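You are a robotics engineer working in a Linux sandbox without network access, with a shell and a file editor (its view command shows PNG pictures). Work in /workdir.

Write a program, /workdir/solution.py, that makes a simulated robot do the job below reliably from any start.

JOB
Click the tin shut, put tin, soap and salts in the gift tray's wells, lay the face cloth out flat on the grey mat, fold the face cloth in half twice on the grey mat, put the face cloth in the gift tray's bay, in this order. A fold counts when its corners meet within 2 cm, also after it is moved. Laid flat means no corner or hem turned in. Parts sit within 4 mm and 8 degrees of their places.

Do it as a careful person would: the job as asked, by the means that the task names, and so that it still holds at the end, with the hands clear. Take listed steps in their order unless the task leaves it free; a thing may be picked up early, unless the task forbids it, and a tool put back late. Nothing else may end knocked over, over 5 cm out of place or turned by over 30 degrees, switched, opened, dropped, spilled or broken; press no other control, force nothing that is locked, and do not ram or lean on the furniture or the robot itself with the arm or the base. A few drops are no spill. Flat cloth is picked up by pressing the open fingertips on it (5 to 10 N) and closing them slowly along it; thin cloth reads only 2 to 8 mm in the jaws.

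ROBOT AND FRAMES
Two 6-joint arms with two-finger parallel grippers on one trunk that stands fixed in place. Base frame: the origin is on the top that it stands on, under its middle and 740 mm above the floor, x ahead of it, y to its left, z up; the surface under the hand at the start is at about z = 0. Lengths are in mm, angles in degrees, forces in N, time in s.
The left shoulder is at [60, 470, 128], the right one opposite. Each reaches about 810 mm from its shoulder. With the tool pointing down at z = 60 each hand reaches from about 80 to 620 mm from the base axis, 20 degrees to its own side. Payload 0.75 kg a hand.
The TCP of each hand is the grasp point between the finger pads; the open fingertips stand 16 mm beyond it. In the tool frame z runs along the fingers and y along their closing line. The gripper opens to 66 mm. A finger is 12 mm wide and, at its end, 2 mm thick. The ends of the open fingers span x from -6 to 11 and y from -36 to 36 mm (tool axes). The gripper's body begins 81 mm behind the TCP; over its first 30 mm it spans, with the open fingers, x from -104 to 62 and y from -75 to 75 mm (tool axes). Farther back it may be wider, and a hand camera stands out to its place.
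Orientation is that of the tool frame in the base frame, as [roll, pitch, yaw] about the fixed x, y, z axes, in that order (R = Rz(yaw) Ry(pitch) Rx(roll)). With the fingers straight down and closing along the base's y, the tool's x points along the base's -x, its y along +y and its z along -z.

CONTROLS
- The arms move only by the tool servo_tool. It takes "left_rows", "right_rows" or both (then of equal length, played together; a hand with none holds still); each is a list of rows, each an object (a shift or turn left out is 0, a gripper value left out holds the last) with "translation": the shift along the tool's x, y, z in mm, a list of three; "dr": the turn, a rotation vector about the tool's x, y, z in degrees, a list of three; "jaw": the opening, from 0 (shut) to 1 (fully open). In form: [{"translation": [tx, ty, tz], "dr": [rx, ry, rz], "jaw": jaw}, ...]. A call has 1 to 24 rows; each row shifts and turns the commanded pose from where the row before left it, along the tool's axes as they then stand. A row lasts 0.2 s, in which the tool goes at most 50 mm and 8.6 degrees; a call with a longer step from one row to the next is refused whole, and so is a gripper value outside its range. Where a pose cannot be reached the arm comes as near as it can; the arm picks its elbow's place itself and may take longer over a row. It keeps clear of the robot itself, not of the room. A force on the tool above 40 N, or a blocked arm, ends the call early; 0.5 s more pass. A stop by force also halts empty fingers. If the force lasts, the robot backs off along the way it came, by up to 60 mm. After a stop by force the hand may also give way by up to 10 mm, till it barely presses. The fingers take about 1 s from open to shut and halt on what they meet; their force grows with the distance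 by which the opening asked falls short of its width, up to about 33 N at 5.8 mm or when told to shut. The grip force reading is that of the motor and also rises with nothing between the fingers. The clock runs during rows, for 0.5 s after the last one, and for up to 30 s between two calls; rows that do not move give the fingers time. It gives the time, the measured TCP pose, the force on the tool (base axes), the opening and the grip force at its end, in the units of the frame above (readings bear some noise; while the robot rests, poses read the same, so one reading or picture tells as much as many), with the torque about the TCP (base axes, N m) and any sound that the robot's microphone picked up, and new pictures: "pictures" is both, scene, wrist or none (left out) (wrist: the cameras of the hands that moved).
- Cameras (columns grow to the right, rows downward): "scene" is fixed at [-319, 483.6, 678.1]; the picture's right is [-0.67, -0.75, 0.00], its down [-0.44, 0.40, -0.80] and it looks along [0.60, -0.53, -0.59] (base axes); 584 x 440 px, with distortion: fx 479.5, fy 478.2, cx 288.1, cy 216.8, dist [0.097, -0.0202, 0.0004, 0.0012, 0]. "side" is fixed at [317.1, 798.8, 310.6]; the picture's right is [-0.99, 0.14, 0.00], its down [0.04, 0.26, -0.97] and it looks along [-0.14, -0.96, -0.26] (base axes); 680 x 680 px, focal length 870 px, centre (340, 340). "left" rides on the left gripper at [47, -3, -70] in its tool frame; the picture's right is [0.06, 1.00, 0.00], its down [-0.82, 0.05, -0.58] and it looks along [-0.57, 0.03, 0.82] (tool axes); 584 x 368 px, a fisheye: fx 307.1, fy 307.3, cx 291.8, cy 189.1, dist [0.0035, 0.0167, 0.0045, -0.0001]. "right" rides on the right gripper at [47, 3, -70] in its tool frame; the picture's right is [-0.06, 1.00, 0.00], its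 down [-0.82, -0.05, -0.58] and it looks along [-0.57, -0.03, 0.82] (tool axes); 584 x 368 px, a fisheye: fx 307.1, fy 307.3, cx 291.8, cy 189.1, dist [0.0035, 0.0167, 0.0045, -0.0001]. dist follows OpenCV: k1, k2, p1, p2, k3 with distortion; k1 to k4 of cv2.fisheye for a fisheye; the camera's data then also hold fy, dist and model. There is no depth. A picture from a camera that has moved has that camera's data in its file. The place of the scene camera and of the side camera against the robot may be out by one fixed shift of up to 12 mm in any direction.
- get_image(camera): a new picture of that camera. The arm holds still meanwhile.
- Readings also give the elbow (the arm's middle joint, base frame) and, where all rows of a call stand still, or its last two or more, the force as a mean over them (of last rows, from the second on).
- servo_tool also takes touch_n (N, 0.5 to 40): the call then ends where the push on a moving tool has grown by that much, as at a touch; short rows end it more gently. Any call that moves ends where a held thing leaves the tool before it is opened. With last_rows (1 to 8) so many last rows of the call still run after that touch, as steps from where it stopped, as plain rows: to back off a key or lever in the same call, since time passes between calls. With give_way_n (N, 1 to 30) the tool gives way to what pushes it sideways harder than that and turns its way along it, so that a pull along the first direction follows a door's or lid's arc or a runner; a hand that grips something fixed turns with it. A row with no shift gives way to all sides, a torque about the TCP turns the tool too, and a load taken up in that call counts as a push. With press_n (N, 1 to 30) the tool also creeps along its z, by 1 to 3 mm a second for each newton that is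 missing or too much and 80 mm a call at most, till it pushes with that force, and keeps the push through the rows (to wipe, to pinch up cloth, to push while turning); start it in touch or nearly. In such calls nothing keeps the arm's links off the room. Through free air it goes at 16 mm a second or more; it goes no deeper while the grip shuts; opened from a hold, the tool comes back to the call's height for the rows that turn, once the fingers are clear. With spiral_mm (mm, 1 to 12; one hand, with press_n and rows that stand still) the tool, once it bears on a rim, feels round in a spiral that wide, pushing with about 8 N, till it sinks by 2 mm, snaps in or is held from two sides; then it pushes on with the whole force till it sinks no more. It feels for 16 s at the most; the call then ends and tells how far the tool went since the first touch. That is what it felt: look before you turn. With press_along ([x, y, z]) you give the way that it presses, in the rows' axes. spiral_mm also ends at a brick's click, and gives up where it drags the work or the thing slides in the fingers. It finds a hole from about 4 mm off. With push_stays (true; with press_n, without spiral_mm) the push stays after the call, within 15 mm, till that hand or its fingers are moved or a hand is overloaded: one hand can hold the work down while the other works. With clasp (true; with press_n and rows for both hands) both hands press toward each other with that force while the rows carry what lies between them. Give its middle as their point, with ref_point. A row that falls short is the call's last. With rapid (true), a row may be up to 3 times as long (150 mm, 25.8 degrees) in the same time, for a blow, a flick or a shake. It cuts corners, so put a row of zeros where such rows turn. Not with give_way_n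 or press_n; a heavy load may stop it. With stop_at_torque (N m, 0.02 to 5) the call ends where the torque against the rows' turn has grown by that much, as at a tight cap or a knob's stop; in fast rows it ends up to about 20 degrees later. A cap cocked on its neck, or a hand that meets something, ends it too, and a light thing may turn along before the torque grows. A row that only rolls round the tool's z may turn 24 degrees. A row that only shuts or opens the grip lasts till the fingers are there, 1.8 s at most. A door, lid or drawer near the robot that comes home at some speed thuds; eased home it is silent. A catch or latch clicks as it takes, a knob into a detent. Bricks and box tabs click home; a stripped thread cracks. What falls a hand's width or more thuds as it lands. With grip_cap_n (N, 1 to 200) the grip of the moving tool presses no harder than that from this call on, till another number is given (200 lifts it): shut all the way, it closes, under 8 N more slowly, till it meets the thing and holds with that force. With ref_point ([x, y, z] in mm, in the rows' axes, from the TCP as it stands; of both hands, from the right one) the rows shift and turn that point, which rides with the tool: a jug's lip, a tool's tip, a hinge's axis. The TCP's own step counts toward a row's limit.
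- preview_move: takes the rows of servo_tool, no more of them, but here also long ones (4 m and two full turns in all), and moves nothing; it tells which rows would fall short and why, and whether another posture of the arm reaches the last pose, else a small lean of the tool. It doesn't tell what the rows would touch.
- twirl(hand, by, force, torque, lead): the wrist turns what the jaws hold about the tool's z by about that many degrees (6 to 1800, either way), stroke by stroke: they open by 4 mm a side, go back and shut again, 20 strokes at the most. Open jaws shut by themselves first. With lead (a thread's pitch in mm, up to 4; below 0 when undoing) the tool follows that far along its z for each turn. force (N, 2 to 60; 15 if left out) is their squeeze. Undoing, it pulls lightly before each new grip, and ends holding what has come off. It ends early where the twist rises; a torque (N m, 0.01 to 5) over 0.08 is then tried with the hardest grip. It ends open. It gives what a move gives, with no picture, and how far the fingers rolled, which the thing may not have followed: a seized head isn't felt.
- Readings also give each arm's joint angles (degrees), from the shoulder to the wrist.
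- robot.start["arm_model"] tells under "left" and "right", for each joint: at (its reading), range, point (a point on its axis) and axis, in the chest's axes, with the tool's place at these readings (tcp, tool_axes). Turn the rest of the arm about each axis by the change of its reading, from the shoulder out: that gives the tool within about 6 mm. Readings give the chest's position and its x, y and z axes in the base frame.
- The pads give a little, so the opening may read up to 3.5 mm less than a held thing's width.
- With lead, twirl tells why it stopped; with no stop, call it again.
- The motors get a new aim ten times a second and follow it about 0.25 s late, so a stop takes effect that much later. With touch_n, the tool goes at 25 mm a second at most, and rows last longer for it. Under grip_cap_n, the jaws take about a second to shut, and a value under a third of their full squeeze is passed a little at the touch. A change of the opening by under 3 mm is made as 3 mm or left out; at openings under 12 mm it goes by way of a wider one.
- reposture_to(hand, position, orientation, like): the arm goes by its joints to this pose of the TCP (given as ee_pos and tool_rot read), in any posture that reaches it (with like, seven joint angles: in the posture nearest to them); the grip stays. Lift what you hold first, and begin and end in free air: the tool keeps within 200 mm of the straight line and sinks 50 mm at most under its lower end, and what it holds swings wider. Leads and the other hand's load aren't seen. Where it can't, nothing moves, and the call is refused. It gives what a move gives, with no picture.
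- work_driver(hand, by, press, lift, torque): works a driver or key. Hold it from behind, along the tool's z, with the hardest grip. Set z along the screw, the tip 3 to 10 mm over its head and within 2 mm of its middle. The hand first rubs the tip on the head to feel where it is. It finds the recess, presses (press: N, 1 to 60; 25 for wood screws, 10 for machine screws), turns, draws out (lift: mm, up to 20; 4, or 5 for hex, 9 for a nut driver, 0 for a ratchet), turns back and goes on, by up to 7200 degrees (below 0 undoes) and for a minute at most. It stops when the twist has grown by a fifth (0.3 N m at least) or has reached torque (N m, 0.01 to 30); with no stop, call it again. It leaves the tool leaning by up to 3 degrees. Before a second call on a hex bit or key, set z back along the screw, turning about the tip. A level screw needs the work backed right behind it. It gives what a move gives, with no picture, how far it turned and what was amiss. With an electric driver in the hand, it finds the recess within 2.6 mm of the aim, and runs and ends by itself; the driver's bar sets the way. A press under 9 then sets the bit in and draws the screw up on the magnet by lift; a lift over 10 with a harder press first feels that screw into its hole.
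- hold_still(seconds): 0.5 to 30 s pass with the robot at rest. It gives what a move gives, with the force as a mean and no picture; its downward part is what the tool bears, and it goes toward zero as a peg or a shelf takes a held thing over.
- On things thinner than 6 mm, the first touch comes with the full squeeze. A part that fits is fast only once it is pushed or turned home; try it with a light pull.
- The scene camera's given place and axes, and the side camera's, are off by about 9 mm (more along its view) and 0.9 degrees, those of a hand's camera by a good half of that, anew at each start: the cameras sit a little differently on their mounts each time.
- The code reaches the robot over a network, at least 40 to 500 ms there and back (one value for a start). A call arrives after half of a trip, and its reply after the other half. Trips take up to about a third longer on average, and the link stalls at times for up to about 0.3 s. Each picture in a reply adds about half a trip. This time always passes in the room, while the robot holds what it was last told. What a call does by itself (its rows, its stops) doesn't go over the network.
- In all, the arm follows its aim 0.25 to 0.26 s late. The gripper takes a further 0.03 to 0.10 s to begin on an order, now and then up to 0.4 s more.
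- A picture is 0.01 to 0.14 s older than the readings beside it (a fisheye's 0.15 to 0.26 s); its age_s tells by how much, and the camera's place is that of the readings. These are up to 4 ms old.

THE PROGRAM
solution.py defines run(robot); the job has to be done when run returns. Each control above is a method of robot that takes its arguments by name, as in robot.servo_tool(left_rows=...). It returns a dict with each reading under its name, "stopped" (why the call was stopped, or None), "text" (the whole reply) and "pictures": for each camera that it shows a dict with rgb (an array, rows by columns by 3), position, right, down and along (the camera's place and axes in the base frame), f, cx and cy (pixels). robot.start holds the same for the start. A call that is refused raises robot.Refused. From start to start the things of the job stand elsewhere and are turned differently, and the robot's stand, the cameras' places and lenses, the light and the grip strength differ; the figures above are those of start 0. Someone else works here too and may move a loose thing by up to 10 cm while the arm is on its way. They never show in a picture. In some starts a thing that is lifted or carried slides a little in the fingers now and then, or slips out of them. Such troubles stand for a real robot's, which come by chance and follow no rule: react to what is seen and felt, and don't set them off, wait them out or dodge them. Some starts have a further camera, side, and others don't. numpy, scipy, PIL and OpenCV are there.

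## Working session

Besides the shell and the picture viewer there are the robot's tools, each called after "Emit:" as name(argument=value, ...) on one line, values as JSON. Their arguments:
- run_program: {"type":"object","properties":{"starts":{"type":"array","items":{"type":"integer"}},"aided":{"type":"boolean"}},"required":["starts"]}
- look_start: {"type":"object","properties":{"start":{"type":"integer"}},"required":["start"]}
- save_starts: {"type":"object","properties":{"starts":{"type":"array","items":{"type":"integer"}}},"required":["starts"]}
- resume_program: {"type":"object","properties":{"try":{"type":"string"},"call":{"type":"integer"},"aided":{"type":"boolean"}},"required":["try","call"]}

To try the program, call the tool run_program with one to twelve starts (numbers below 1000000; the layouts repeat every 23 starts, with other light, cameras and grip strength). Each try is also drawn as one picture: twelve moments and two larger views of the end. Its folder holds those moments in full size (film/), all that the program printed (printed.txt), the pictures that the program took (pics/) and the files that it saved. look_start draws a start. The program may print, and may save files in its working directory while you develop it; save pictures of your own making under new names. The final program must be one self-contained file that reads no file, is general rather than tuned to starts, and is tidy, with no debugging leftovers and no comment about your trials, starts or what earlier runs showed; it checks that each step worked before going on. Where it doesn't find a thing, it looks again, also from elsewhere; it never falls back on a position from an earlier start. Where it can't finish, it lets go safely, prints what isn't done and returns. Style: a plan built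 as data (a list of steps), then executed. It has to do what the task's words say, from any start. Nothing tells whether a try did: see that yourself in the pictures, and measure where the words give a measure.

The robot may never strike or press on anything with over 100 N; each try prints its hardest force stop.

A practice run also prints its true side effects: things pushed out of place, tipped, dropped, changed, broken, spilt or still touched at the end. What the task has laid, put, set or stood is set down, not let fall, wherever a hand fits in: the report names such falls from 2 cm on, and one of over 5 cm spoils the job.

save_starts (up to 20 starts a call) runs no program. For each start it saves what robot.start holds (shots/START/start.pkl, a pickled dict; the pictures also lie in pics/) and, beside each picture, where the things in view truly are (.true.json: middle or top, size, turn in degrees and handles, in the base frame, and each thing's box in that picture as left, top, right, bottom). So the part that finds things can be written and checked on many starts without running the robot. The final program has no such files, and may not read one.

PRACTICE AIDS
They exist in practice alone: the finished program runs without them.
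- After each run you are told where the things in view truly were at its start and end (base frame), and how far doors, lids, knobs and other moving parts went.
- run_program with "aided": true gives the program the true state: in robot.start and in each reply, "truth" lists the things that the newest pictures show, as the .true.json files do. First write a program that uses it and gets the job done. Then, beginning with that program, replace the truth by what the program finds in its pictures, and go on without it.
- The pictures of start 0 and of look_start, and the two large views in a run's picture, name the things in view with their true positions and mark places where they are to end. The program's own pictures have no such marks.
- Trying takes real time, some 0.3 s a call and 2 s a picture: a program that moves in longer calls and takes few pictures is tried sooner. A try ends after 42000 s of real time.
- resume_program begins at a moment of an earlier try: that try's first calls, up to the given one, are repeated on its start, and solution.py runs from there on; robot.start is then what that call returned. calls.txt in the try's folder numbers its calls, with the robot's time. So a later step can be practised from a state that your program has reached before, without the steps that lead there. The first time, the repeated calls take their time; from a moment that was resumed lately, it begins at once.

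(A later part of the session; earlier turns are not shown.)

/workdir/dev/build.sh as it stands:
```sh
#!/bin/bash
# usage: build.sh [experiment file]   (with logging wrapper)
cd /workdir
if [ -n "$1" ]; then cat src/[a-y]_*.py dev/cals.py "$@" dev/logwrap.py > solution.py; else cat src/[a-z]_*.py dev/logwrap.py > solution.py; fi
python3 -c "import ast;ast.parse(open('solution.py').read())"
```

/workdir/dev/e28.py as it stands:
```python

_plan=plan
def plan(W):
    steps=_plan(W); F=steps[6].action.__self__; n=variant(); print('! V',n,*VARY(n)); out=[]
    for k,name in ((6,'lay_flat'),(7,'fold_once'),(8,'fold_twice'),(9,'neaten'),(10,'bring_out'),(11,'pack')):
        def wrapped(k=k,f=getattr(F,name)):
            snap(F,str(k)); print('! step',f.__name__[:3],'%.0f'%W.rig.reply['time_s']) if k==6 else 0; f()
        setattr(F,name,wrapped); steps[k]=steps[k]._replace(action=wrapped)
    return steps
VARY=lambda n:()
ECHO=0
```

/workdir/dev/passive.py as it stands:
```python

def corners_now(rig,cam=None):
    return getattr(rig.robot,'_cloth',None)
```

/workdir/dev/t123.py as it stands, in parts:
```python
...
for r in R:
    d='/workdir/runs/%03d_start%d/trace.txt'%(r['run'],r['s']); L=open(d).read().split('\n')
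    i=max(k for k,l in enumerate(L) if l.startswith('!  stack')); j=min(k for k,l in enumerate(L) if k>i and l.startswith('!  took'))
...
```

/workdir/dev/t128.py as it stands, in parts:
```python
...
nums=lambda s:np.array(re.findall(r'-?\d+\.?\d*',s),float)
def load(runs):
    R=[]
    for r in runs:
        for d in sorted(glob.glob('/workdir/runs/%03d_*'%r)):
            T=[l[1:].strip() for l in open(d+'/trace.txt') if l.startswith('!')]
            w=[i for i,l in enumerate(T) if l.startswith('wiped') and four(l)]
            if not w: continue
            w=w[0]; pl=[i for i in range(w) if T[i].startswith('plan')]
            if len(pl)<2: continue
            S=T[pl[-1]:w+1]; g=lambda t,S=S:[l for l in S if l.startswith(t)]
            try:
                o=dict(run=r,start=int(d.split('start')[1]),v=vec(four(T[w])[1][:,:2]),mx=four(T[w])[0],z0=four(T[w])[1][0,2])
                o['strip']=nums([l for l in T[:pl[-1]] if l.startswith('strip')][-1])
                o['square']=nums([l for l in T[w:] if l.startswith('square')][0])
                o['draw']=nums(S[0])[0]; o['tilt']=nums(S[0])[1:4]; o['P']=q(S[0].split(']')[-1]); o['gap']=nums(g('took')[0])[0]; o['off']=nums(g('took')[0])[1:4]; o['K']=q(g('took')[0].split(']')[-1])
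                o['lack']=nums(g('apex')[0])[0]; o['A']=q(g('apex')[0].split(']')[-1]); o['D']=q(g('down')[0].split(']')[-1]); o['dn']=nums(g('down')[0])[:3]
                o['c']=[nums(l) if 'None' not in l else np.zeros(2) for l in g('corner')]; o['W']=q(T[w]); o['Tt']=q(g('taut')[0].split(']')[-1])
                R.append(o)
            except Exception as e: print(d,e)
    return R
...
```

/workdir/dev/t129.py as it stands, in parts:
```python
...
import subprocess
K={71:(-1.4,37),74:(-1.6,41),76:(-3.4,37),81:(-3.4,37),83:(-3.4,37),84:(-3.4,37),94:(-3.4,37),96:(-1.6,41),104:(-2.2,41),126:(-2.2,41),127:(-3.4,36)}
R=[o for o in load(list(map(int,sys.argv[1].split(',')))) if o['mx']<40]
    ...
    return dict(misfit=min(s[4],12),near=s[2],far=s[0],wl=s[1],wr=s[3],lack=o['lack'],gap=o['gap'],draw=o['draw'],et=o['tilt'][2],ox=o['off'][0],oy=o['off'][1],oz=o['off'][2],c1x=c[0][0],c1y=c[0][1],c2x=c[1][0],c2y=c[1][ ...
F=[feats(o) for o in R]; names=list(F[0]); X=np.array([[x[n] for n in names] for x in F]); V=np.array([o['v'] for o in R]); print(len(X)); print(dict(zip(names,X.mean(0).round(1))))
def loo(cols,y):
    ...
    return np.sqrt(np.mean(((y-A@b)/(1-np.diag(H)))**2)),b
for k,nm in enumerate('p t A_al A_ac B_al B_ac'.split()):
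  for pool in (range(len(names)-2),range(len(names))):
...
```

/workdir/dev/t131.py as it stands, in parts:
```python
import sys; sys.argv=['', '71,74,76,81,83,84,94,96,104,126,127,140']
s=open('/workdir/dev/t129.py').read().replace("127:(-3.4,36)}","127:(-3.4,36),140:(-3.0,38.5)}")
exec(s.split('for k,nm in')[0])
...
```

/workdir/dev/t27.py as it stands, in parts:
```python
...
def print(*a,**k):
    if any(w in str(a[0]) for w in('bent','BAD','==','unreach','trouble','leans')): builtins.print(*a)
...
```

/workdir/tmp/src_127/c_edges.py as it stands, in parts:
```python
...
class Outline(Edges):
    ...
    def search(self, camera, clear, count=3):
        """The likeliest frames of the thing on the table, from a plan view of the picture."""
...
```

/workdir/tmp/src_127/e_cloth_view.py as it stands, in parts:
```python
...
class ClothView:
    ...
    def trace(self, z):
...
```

```bash
cd /workdir && cat > dev/t132.py <<'E'
import sys; sys.argv=['', '71,74,76,81,83,84,94,96,104,126,127,140']
s=open('/workdir/dev/t129.py').read().replace("127:(-3.4,36)}","127:(-3.4,36),140:(-3.0,38.5)}")
exec(s.split('for k,nm in')[0])
rows=[]
for o in R:
    L=open(glob.glob('/workdir/runs/%03d_start%d'%(o['run'],o['start']))[0]+'/trace.txt').read().split('\n')
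    w=[i for i,l in enumerate(L) if l.startswith('!  wiped')][0]; pl=[i for i in range(w) if L[i].startswith('!  plan')][-1]
    n=nums(L[pl-1]); C=n[:12].reshape(4,3); way=n[12:14]; al=np.array([way[1],-way[0]])
    tk=[i for i in range(pl,w) if L[i].startswith('!  took')][0]; ta=[l for l in L[pl:w] if l.startswith('!  taut')][0]
    hand=nums(ta)[:3]; G=hand[:2]+way*o['draw']; B=np.array([way,al]).T
    r=(C[:,:2]-G)@B; ax=C[3,:2]-C[0,:2]; ang=np.degrees(np.arctan2(ax@al,ax@way))
    calls=[l for l in L[pl:tk] if l.startswith('#')]; ts=[float(re.search(r't([\d.]+)',l)[1]) for l in calls]; pz=[nums(l.split('R')[1])[:6] for l in calls]
    K1=(nums(L[tk-1])[:12].reshape(4,3)[:,:2]-C[:,:2])@B
    o['g']=dict(c0w=r[0,0],c0a=r[0,1],c1w=r[1,0],c1a=r[1,1],ang=ang,hx=G[0],hy=G[1],dur=ts[-1]-ts[-2],dz=pz[-1][2]-pz[-2][2],fz=pz[-1][5],wayx=way[0]*57,z1=C[1,2]); o['K1']=K1
names+=list(R[0]['g']); X=np.c_[X,[[*o['g'].values()] for o in R]]; c=lambda n:X[:,names.index(n)]; y=c('lack'); low=y<=45
for n in names: print('%7s mean %7.1f sd %5.1f  low %7.1f  d/sd %5.2f'%(n,c(n)[~low].mean(),c(n)[~low].std(),c(n)[low].mean(),(c(n)[low].mean()-c(n)[~low].mean())/c(n).std()))
K1=np.array([o['K1'] for o in R]); print(K1[~low].mean(0).ravel(),K1[~low].std(0).ravel()); print(K1[low].mean(0).ravel(),K1[low].std(0).ravel())
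for o in sorted(R,key=lambda o:o['lack'])[:30]: print(o['run'],o['start'],o['mx'],o['lack'],o['gap'],f([*o['g'].values()]),'|',f(o['K1']),'| z',f(o['K'][:2,2]))
E
python3 dev/t132.py
```

```text
140
{'misfit': np.float64(5.6), 'near': np.float64(283.0), 'far': np.float64(284.8), 'wl': np.float64(139.9), 'wr': np.float64(138.8), 'lack': np.float64(47.8), 'gap': np.float64(8.4), 'draw': np.float64(12.2), 'et': np.float64(6.4), 'ox': np.float64(1.4), 'oy': np.float64(3.0), 'oz': np.float64(5.0), 'c1x': np.float64(-2.9), 'c1y': np.float64(-2.0), 'c2x': np.float64(-5.0), 'c2y': np.float64(-9.2), 'flap': np.float64(38.4), 'aside': np.float64(-2.7), 'S': np.float64(9.7), 'SL': np.float64(6.1)}Traceback (most recent call last):
  File "/workdir/dev/t132.py", line 12, in <module>
    calls=[l for l in L[pl:tk] if l.startswith('#')]; ts=[float(re.search(r't([\d.]+)',l)[1]) for l in calls]; pz=[nums(l.split('R')[1])[:6] for l in calls]
                                                                ~~~~~~~~~~~~~~~~~~~~~~~~~^^^
TypeError: 'NoneType' object is not subscriptable
```

```bash
cd /workdir && sed -i "s/calls=\[l for l in L\[pl:tk\] if l.startswith('#')\]/calls=[l for l in L[pl:tk] if re.match(r'#\\\\d+ t[\\\\d.]+ w\\\\d+ R',l)]/" dev/t132.py && python3 dev/t132.py | tail -68
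```

```text
140
{'misfit': np.float64(5.6), 'near': np.float64(283.0), 'far': np.float64(284.8), 'wl': np.float64(139.9), 'wr': np.float64(138.8), 'lack': np.float64(47.8), 'gap': np.float64(8.4), 'draw': np.float64(12.2), 'et': np.float64(6.4), 'ox': np.float64(1.4), 'oy': np.float64(3.0), 'oz': np.float64(5.0), 'c1x': np.float64(-2.9), 'c1y': np.float64(-2.0), 'c2x': np.float64(-5.0), 'c2y': np.float64(-9.2), 'flap': np.float64(38.4), 'aside': np.float64(-2.7), 'S': np.float64(9.7), 'SL': np.float64(6.1)}
 misfit mean     5.4 sd   1.8  low     6.7  d/sd  0.66
   near mean   282.7 sd   2.8  low   284.3  d/sd  0.54
    far mean   284.9 sd   1.7  low   284.3  d/sd -0.40
     wl mean   139.9 sd   1.2  low   139.7  d/sd -0.20
     wr mean   138.6 sd   1.8  low   140.0  d/sd  0.75
   lack mean    49.6 sd   2.3  low    40.3  d/sd -2.12
    gap mean     8.6 sd   1.0  low     7.8  d/sd -0.69
   draw mean    12.3 sd   4.4  low    11.7  d/sd -0.13
     et mean     6.0 sd   2.8  low     8.2  d/sd  0.68
     ox mean     1.3 sd   1.1  low     1.5  d/sd  0.19
     oy mean     3.2 sd   1.4  low     2.2  d/sd -0.70
     oz mean     5.0 sd   0.8  low     4.7  d/sd -0.41
    c1x mean    -3.0 sd   2.1  low    -2.3  d/sd  0.36
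    c1y mean    -1.7 sd   2.1  low    -3.0  d/sd -0.63
    c2x mean    -5.1 sd   3.5  low    -4.8  d/sd  0.08
    c2y mean   -10.4 sd   2.4  low    -3.5  d/sd  1.81
   flap mean    38.6 sd   2.0  low    37.6  d/sd -0.53
  aside mean    -2.6 sd   0.8  low    -3.1  d/sd -0.67
      S mean     9.3 sd   2.7  low    11.8  d/sd  0.93
     SL mean     5.6 sd   2.3  low     8.3  d/sd  1.09
    c0w mean   -14.4 sd   2.2  low   -13.3  d/sd  0.51
    c0a mean   -39.9 sd   5.3  low   -34.6  d/sd  0.93
    c1w mean    -5.2 sd   3.3  low    -1.5  d/sd  1.07
    c1a mean   -47.9 sd   4.0  low   -46.9  d/sd  0.27
    ang mean    -2.3 sd   1.0  low    -2.8  d/sd -0.50
     hx mean   194.2 sd   4.8  low   191.8  d/sd -0.49
     hy mean  -306.9 sd   5.1  low  -306.1  d/sd  0.16
    dur mean     4.9 sd   1.8  low     4.6  d/sd -0.18
     dz mean   -10.0 sd   1.8  low   -10.5  d/sd -0.29
     fz mean     9.4 sd   1.5  low     8.5  d/sd -0.60
   wayx mean     2.4 sd   1.5  low     2.8  d/sd  0.19
     z1 mean    12.7 sd   0.8  low    12.5  d/sd -0.21
[ -2.2  13.1  -1.9   7.5 -22.3  -5.  -22.6  -4.9] [7.7 4.1 5.6 3.1 1.7 1.3 1.6 1.2]
[  7.4  11.5  -3.5   9.8 -22.3  -5.5 -22.7  -5.4] [ 7.6  4.5 11.9  4.   1.5  1.2  1.5  1.1]
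96 626 24 35.1 10.1 -12 -34  -3 -42  -3 194 -305   4 -12   9   4  13 |  17   9  -7   7 -23  -4 -24  -4 | z   5  14
81 450 16 35.9 7.7 -15 -39  -2 -48  -2 195 -302   4  -9   7   0  13 |  17   7  25  21 -21  -5 -22  -5 | z  26  42
127 779 13 36.2 8.5  -9 -47   1 -53  -3 199 -305   4 -12  11   3  14 |   8  13   5  14 -22  -5 -23  -5 | z  15  42
81 451 21 37.2 8.3 -16 -33  -3 -45  -2 193 -308   4 -10   8   0  12 |  12  10   8  12 -21  -6 -21  -5 | z  26  38
76 413 21 37.6 10.6 -14 -26  -3 -38  -2 207 -307   4 -11   9  -2  13 |  20   9  -5   7 -22  -7 -22  -6 | z   7  11
127 787 19 37.6 6.2 -12 -35   3 -41  -3 190 -305   4 -11   8   2  14 |  -1  21 -15  10 -22  -5 -22  -4 | z  20  28
74 382 21 37.7 10.1 -15 -38  -4 -46  -3 198 -309   5 -11   7   5  13 |  21  10  -3   8 -20  -4 -21  -4 | z  12  22
127 781 31 38.0 9.3 -11 -27   1 -41  -3 190 -308   5 -10   8   2  11 |   2  16 -10   8 -21  -7 -21  -6 | z  11  15
84 573 17 38.7 6.2 -13 -31  -2 -48  -4 188 -308   9 -10  10   4  12 |  19   6  26  11 -21  -6 -21  -5 | z  21  34
76 403 13 38.9 6.2 -13 -36  -2 -50  -3 192 -304   4 -12   6   1  13 |  11   5  21  19 -23  -5 -23  -5 | z  26  44
84 527 23 39.2 6.7 -16 -30  -5 -45  -4 194 -303   4 -10   7   3  12 |   2  18 -12  10 -22  -6 -22  -6 | z  14  26
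94 703 20 39.5 6.0 -13 -32  -1 -45  -4 191 -304   4 -10   9   3  12 |   2   5   1   7 -24  -5 -24  -5 | z  28  36
140 796 27 39.6 6.1 -15 -34  -0 -44  -3 183 -303   4 -10  10  12  14 |  17  12  -3  16 -22  -6 -23  -5 | z   6  39
74 380 23 40.2 7.8 -12 -28  -1 -52  -5 191 -303   9 -11  11   2  10 |   1   9 -17   8 -26  -5 -27  -5 | z   8  28
94 601 20 40.6 6.5 -17 -41  -5 -54  -3 192 -299   4 -10   8   1  12 |   1  17 -13   9 -22  -6 -22  -6 | z  13  21
84 550 22 40.7 7.6 -14 -27   0 -45  -3 191 -305   4 -11  10   2  12 |  11   7  -7   8 -23  -7 -24  -7 | z  10  33
83 502 30 41.2 9.2 -14 -35  -1 -49  -1 187 -314   4 -11   8   1  13 |  -1  18 -12  13 -21  -7 -21  -7 | z   6  23
127 780 18 42.2 7.0 -14 -29  -1 -45  -3 186 -310   4 -10   9   2  13 |   0  12 -12   6 -23  -6 -24  -6 | z  11  26
81 456 16 43.0 6.0 -14 -35   0 -49  -2 187 -302   4 -11   8   5  11 |   1  14 -15   6 -24  -7 -24  -7 | z   7  24
94 527 20 43.6 7.5 -14 -31  -2 -45  -3 191 -309   4 -10  10   1  13 |   1  16 -15  10 -23  -7 -23  -7 | z  12  27
84 617 14 43.7 7.4 -15 -37  -4 -50  -2 189 -312   4 -10   7   2  12 |   1   8   1   4 -21  -7 -22  -7 | z   9  35
140 792 12 43.7 7.7 -14 -36  -4 -48  -3 191 -310   4 -11   6   4  12 |   6   9 -11   5 -23  -4 -23  -5 | z   3  19
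81 452 18 44.2 7.0 -14 -37  -3 -47  -4 192 -307   4  -8   8   3  12 |   1  19 -12   9 -25  -4 -25  -4 | z  15  29
126 761 19 44.4 10.1 -11 -42  -4 -45  -3 198 -304   5 -11  10   6  13 |  19  11 -11  12 -21  -3 -20  -3 | z   3  25
83 500 19 44.9 8.7 -12 -35   5 -51  -2 187 -305   5  -9   8   1  11 |   5   8  -3   5 -20  -8 -21  -7 | z  12  34
81 457 14 45.0 7.8  -8 -45   2 -51  -2 189 -306   4 -12   8   5  15 |  -1  12   3   9 -20  -4 -22  -5 | z  16  40
74 368 25 45.1 10.9 -17 -49  -8 -54  -1 194 -307   4 -10   8   2  13 |  11  12  -9  12 -22  -5 -22  -5 | z  13  29
76 412 16 45.7 8.5 -15 -31  -4 -45  -3 188 -312   9 -10   9   3  12 |   1  19 -12  10 -23  -5 -24  -4 | z  15  29
84 594 15 45.7 7.7 -14 -37  -2 -50  -2 186 -312   4 -11   8   2  12 |  15   6  -9   6 -22  -7 -23  -6 | z   6  25
126 770 15 45.7 8.0 -12 -38  -2 -48  -3 190 -301   4 -11   9   2  13 |  -6  11   2   7 -22  -5 -23  -6 | z  10  37
```

```bash
cd /workdir && cat > dev/t133.py <<'E'
exec(open('/workdir/dev/t132.py').read().split("for n in names: print")[0].replace("; print(dict(zip(names,X.mean(0).round(1))))",""))
from scipy.optimize import minimize
p=V[:,0]+0.5*(c('flap')-38.5); t=V[:,1]-(c('aside')+3); M=mx(np.c_[p,t,V[:,2:]])
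def logit(cols,y):
    A=np.c_[np.ones(len(y)),np.array([c(n)-c(n).mean() for n in cols]).T]
    nll=lambda b:np.sum(np.logaddexp(0,A@b)-y*(A@b))+0.5*np.sum(b[1:]**2)
    r=minimize(nll,np.zeros(A.shape[1])); H=A.T@(A*(lambda q:q*(1-q))(1/(1+np.exp(-A@r.x)))[:,None])
    print('  nll %.1f'%r.fun,' '.join('%s %.2f±%.2f'%x for x in zip(['1']+cols,r.x,np.sqrt(np.diag(np.linalg.inv(H))))))
for nm,y in (('low',low),('fail',M>19.5),('phigh',p>5)):
    print(nm,y.sum())
    for cols in (['c1w'],['c0a'],['c0w','c1w','c0a','c1a'],['c1w','c0a','SL'],['c1w','c0a','dz','fz','oz'],['misfit','near','wr','c1y','c1x']): logit(cols,y*1.)
import matplotlib
E
python3 dev/t133.py 2>&1 | grep -v "^Trace\|File\|import\|Module"; cat >> dev/t133.py <<'E'
E
python3 - <<'E'
exec(open('/workdir/dev/t133.py').read().split('for nm,y in')[0])
import cv2
im=np.full((520,1500,3),255,np.uint8)
for k,(a,b,ra,rb) in enumerate((('c1w','c0a',(-16,8),(-55,-22)),('c0w','c1w',(-22,-6),(-16,8)),('c1a','c0a',(-60,-35),(-55,-22)))):
    for i in range(len(R)):
        x=int(k*500+20+460*(c(a)[i]-ra[0])/(ra[1]-ra[0])); y=int(500-480*(c(b)[i]-rb[0])/(rb[1]-rb[0]))
        col=(0,0,255) if low[i] else (255,0,0) if p[i]>5 else (0,150,0)
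        cv2.circle(im,(x,y),7 if M[i]>19.5 else 3,col,-1 if M[i]>19.5 else 1)
    cv2.rectangle(im,(k*500+20,20),(k*500+480,500),(0,0,0)); cv2.putText(im,'x %s %s y %s %s'%(a,ra,b,rb),(k*500+25,15),0,0.5,(0,0,0))
cv2.imwrite('/workdir/tmp/sc.png',im)
E
```

```text
140
{'misfit': np.float64(5.6), 'near': np.float64(283.0), 'far': np.float64(284.8), 'wl': np.float64(139.9), 'wr': np.float64(138.8), 'lack': np.float64(47.8), 'gap': np.float64(8.4), 'draw': np.float64(12.2), 'et': np.float64(6.4), 'ox': np.float64(1.4), 'oy': np.float64(3.0), 'oz': np.float64(5.0), 'c1x': np.float64(-2.9), 'c1y': np.float64(-2.0), 'c2x': np.float64(-5.0), 'c2y': np.float64(-9.2), 'flap': np.float64(38.4), 'aside': np.float64(-2.7), 'S': np.float64(9.7), 'SL': np.float64(6.1)}
low 26
  nll 53.3 1 -1.99±0.31 c1w 0.41±0.10
  nll 57.5 1 -1.78±0.27 c0a 0.18±0.05
  nll 46.9 1 -2.30±0.38 c0w 0.04±0.17 c1w 0.33±0.13 c0a 0.26±0.08 c1a -0.20±0.11
  nll 47.3 1 -2.31±0.38 c1w 0.28±0.12 c0a 0.13±0.05 SL 0.24±0.15
  nll 37.9 1 -2.93±0.52 c1w 0.46±0.12 c0a 0.20±0.06 dz -0.47±0.55 fz -0.74±0.24 oz -0.56±0.71
  nll 52.5 1 -1.99±0.31 misfit 0.28±0.19 near 0.17±0.14 wr 0.33±0.19 c1y -0.29±0.16 c1x 0.16±0.15
fail 20
  nll 57.4 1 -1.79±0.24 c1w 0.02±0.07
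  nll 53.1 1 -1.97±0.28 c0a 0.13±0.05
  nll 49.8 1 -2.04±0.29 c0w 0.21±0.18 c1w -0.25±0.14 c0a 0.30±0.09 c1a -0.24±0.12
  nll 52.1 1 -2.01±0.28 c1w -0.14±0.11 c0a 0.14±0.05 SL 0.13±0.15
  nll 49.0 1 -2.22±0.34 c1w -0.09±0.09 c0a 0.17±0.05 dz -0.64±0.49 fz -0.02±0.18 oz -0.22±0.55
  nll 55.8 1 -1.86±0.26 misfit -0.04±0.20 near -0.01±0.12 wr 0.19±0.18 c1y 0.04±0.13 c1x 0.05±0.16
phigh 6
  nll 18.8 1 -4.19±0.82 c1w -0.46±0.16
  nll 21.3 1 -3.66±0.60 c0a -0.20±0.08
  nll 16.1 1 -4.91±1.14 c0w 0.45±0.31 c1w -0.62±0.26 c0a -0.16±0.21 c1a 0.12±0.29
  nll 17.3 1 -4.70±1.05 c1w -0.29±0.19 c0a -0.11±0.10 SL -0.30±0.30
  nll 16.5 1 -4.66±0.97 c1w -0.31±0.17 c0a -0.13±0.11 dz -0.72±0.74 fz -0.23±0.36 oz -0.02±0.73
  nll 12.7 1 -5.96±1.52 misfit -0.84±0.55 near -0.32±0.27 wr -0.29±0.39 c1y 0.75±0.27 c1x 0.05±0.41
140
{'misfit': np.float64(5.6), 'near': np.float64(283.0), 'far': np.float64(284.8), 'wl': np.float64(139.9), 'wr': np.float64(138.8), 'lack': np.float64(47.8), 'gap': np.float64(8.4), 'draw': np.float64(12.2), 'et': np.float64(6.4), 'ox': np.float64(1.4), 'oy': np.float64(3.0), 'oz': np.float64(5.0), 'c1x': np.float64(-2.9), 'c1y': np.float64(-2.0), 'c2x': np.float64(-5.0), 'c2y': np.float64(-9.2), 'flap': np.float64(38.4), 'aside': np.float64(-2.7), 'S': np.float64(9.7), 'SL': np.float64(6.1)}
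```

View /workdir/tmp/sc.png

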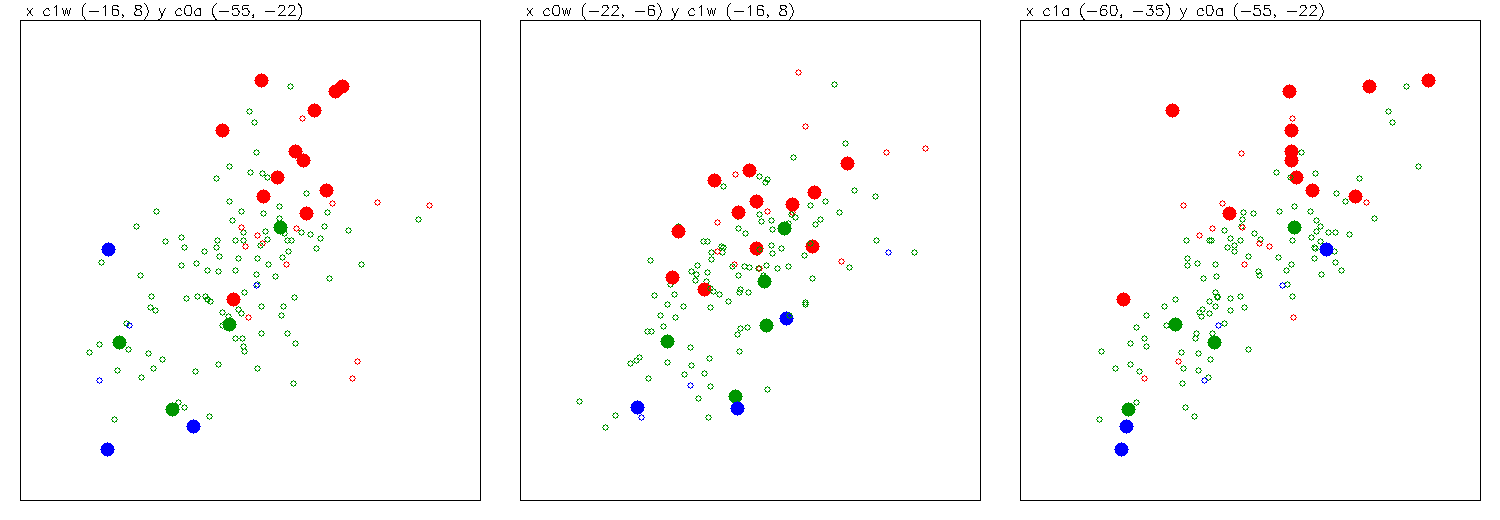

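```bash
cd /workdir && ls runs/127_start781/pics | tail -22; for s in 127_start781 127_start782 140_start796 127_start777 127_start787 140_start794; do python3 - $s <<'E'
import sys,re
L=open('/workdir/runs/'+sys.argv[1]+'/trace.txt').read().split('\n')
pl=[i for i,l in enumerate(L) if l.startswith('!  plan')][1]
print(sys.argv[1],[l.split()[0] for l in L[pl:pl+12] if l.startswith('#') and "['right']" in l][0],[l for l in L if l.startswith('   snap 8')])
E
done
```

```text
192_right.json
192_right.png
193_right.json
193_right.png
200_right.json
200_right.png
201_right.json
201_right.png
214_right.json
214_right.png
215_right.json
215_right.png
222_left.json
222_left.png
225_right.json
225_right.png
226_right.json
226_right.png
245_left.json
245_left.png
246_left.json
246_left.png
127_start781 #142 ['   snap 8 140']
127_start782 #153 ['   snap 8 143']
140_start796 #163 ['   snap 8 149']
127_start777 #139 ['   snap 8 129']
127_start787 #196 ['   snap 8 182']
140_start794 #131 ['   snap 8 128']
```

```bash
cd /workdir && cat dev/w.py | head -5; grep -n "class Log\|def __getattr__" -A22 dev/build.sh dev/*.py 2>/dev/null | grep -n "pickle\|png" | head; ls runs/127_start781 | head -30; ls runs/127_start781/pics | grep png | tr '\n' ' '; grep "^#.*\['right'\]" runs/127_start781/trace.txt | cut -c1-60 | tail -22 | tr '\n' ';'
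```

```text
def trueC(F):
    t=corners_now(F.world.rig); return np.array(t['own_corners'],float) if t else np.zeros((4,3))
def uv(F,way,o=None):
    C=trueC(F); Q=(C[:,:2]-(C[:,:2].mean(0) if o is None else o))@np.array([way,-across(way)]).T
57:dev/t37.py-25-pickle.dump((J,S),open(sys.argv[1],'wb')); builtins.print(len(J),len(S))
calls.txt
film
film.png
log.pkl
pics
printed.txt
snap_10.pkl
snap_11.pkl
snap_6.pkl
snap_7.pkl
snap_8.pkl
snap_9.pkl
solution.py
trace.txt
000_left.png 000_right.png 000_scene.png 000_side.png 002_left.png 004_left.png 005_left.png 007_left.png 008_left.png 013_right.png 015_right.png 016_right.png 018_right.png 019_right.png 026_left.png 027_left.png 029_left.png 030_left.png 032_left.png 037_left.png 038_left.png 040_left.png 056_left.png 058_left.png 062_left.png 064_left.png 073_left.png 074_left.png 076_left.png 080_left.png 081_left.png 091_left.png 092_left.png 093_left.png 098_left.png 099_left.png 110_left.png 112_right.png 114_right.png 122_right.png 123_right.png 126_right.png 127_right.png 137_right.png 138_right.png 140_right.png 142_right.png 152_right.png 153_right.png 156_right.png 157_right.png 162_left.png 162_right.png 167_left.png 167_right.png 172_left.png 172_right.png 174_right.png 175_right.png 178_right.png 183_right.png 188_right.png 191_right.png 192_right.png 193_right.png 200_right.png 201_right.png 214_right.png 215_right.png 222_left.png 225_right.png 226_right.png 245_left.png 246_left.png #107 t268.4 w244 R [ 297.8 -188.9  381.4] F[-4. -5. -7.] g65;#108 t271.1 w247 R [ 297.9 -188.1  381.4] F[-1. -3. -2.] g0.;#110 t281.8 w253 R [ 326.6 -205.9  431.5] F[-2. -1. -3.] g65;#111 t284.5 w255 R [ 326.7 -205.9  431.7] F[-0. -2. -1.] g0.;#120 t311.7 w285 R [ 234.6 -160.5  378.5] F[-2. -6. -7.] g65;#121 t314.4 w287 R [ 235.4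 -160.7  379.5] F[-2. -2. -2.] g0.;#123 t325.2 w294 R [ 231.1 -148.6  432. ] F[-1. -2. -1.] g65;#124 t327.9 w297 R [ 231.  -148.4  432.2] F[-3. -2. -3.] g0.;#139 t370.3 w377 R [ 231.  -164.7  287.4] F[-2. -6. -6.] g65;#140 t373.0 w379 R [ 231.2 -164.4  287.8] F[-2. -3. -2.] g0.;#142 t377.0 w382 R [ 193.7 -298.5   61. ] F[-1.  0.  4.] g60;#147 t388.4 w420 R [ 196.6 -215.4  122. ] F[-4. -6. -2.] g7.;#151 t398.5 w448 R [188.4 -73.  111.3] F[ 3. 11. -1.] g39.5/;#154 t405.5 w459 R [164.3 -76.2  76.4] F[ 0.  0. -5.] g65.9/;#155 t408.2 w461 R [ 221.9 -134.2  219.3] F[3. 8. 3.] g65.9/;#156 t411.0 w463 R [ 221.8 -134.7  218.8] F[2. 7. 2.] g0.0/1;#162 t428.8 w487 R [ 218.9 -133.9  219.5] F[ 2.  3. -2.] g65;#163 t431.5 w490 R [ 218.8 -134.1  219.8] F[ 2.  3. -2.] g0.;#175 t457.6 w530 R [ 218.9 -133.2  218.8] F[3. 8. 2.] g65.9/;#176 t460.3 w532 R [ 219.7 -133.7  219.3] F[1. 7. 2.] g0.0/2;#185 t484.5 w563 R [ 273.2 -190.3  217.9] F[ 1.  1. -5.] g65;#186 t487.2 w566 R [ 273.1 -190.   220. ] F[ 2.  2. -0.] g0.;
```

```bash
cd /workdir && cat > dev/t134.py <<'E'
import sys,re,glob,cv2,numpy as np
ims=[]
for s in sys.argv[1:]:
    L=open('/workdir/runs/'+s+'/trace.txt').read().split('\n')
    pl=[i for i,l in enumerate(L) if l.startswith('!  plan')][1]
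    n=sum(1 for l in L[:pl] if l.startswith('#') and re.search(r"\[('left', )?'right'\]",l))
    P=sorted(glob.glob('/workdir/runs/'+s+'/pics/*_right.png'))[1:]
    im=cv2.imread(P[n]); cv2.putText(im,s,(5,20),0,0.6,(0,255,255),2); ims.append(im)
cv2.imwrite('/workdir/tmp/m.png',np.vstack([np.hstack(ims[i:i+3]) for i in range(0,len(ims),3)]))
E
python3 dev/t134.py 127_start781 127_start782 140_start796 127_start777 127_start787 140_start794
```

```text
(no output)
```

View /workdir/tmp/m.png

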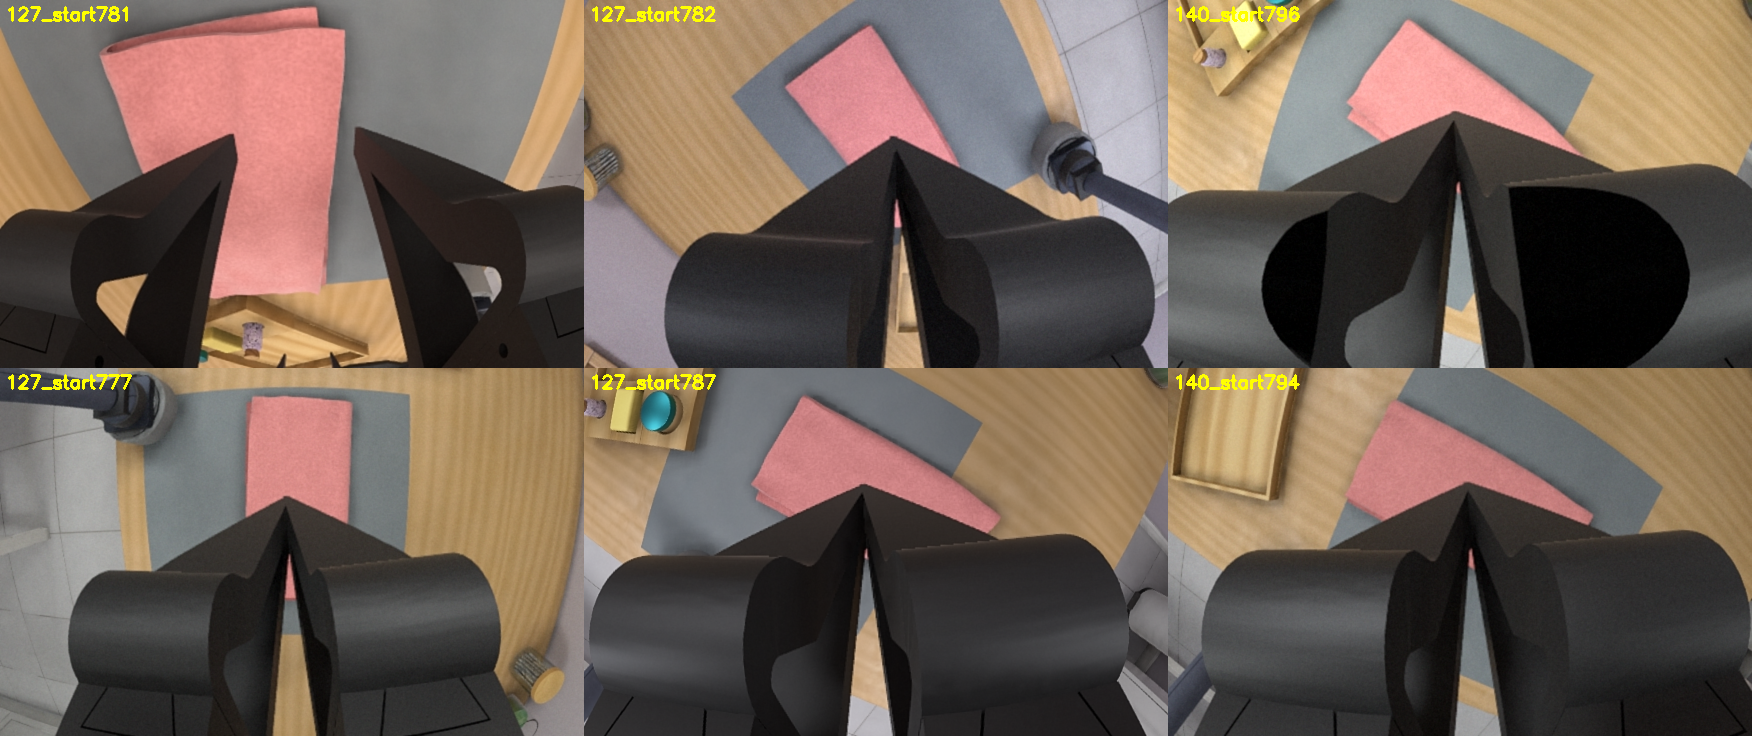

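```bash
cd /workdir; ls src; wc -l src/*; cat dev/final.sh; cat dev/pbuild.sh
```

```text
a_base.py
b_rig.py
c_edges.py
d_world.py
e_cloth_view.py
f_parts_view.py
g_packer.py
h_hands.py
i_folder.py
z_plan.py
   299 src/a_base.py
    95 src/b_rig.py
   229 src/c_edges.py
   252 src/d_world.py
   196 src/e_cloth_view.py
   149 src/f_parts_view.py
   395 src/g_packer.py
   372 src/h_hands.py
   341 src/i_folder.py
    62 src/z_plan.py
  2390 total
#!/bin/bash
# the self-contained program: no DEBUG lines, no wrapper
cd /workdir
cat src/[a-z]_*.py | grep -v '# DEBUG$' | sed 's/print("! /print("/' > solution.py
python3 -c "import ast;ast.parse(open('solution.py').read())" && wc -l solution.py && grep -n 'print(' solution.py
#!/bin/bash
# aided build that only listens to the truth (no extra calls): same timing as the final program
cd /workdir; : > tmp/count.txt; dev/build.sh dev/tell.py dev/passive.py dev/w.py dev/snap.py src/z_plan.py dev/e28.py "$@"
```

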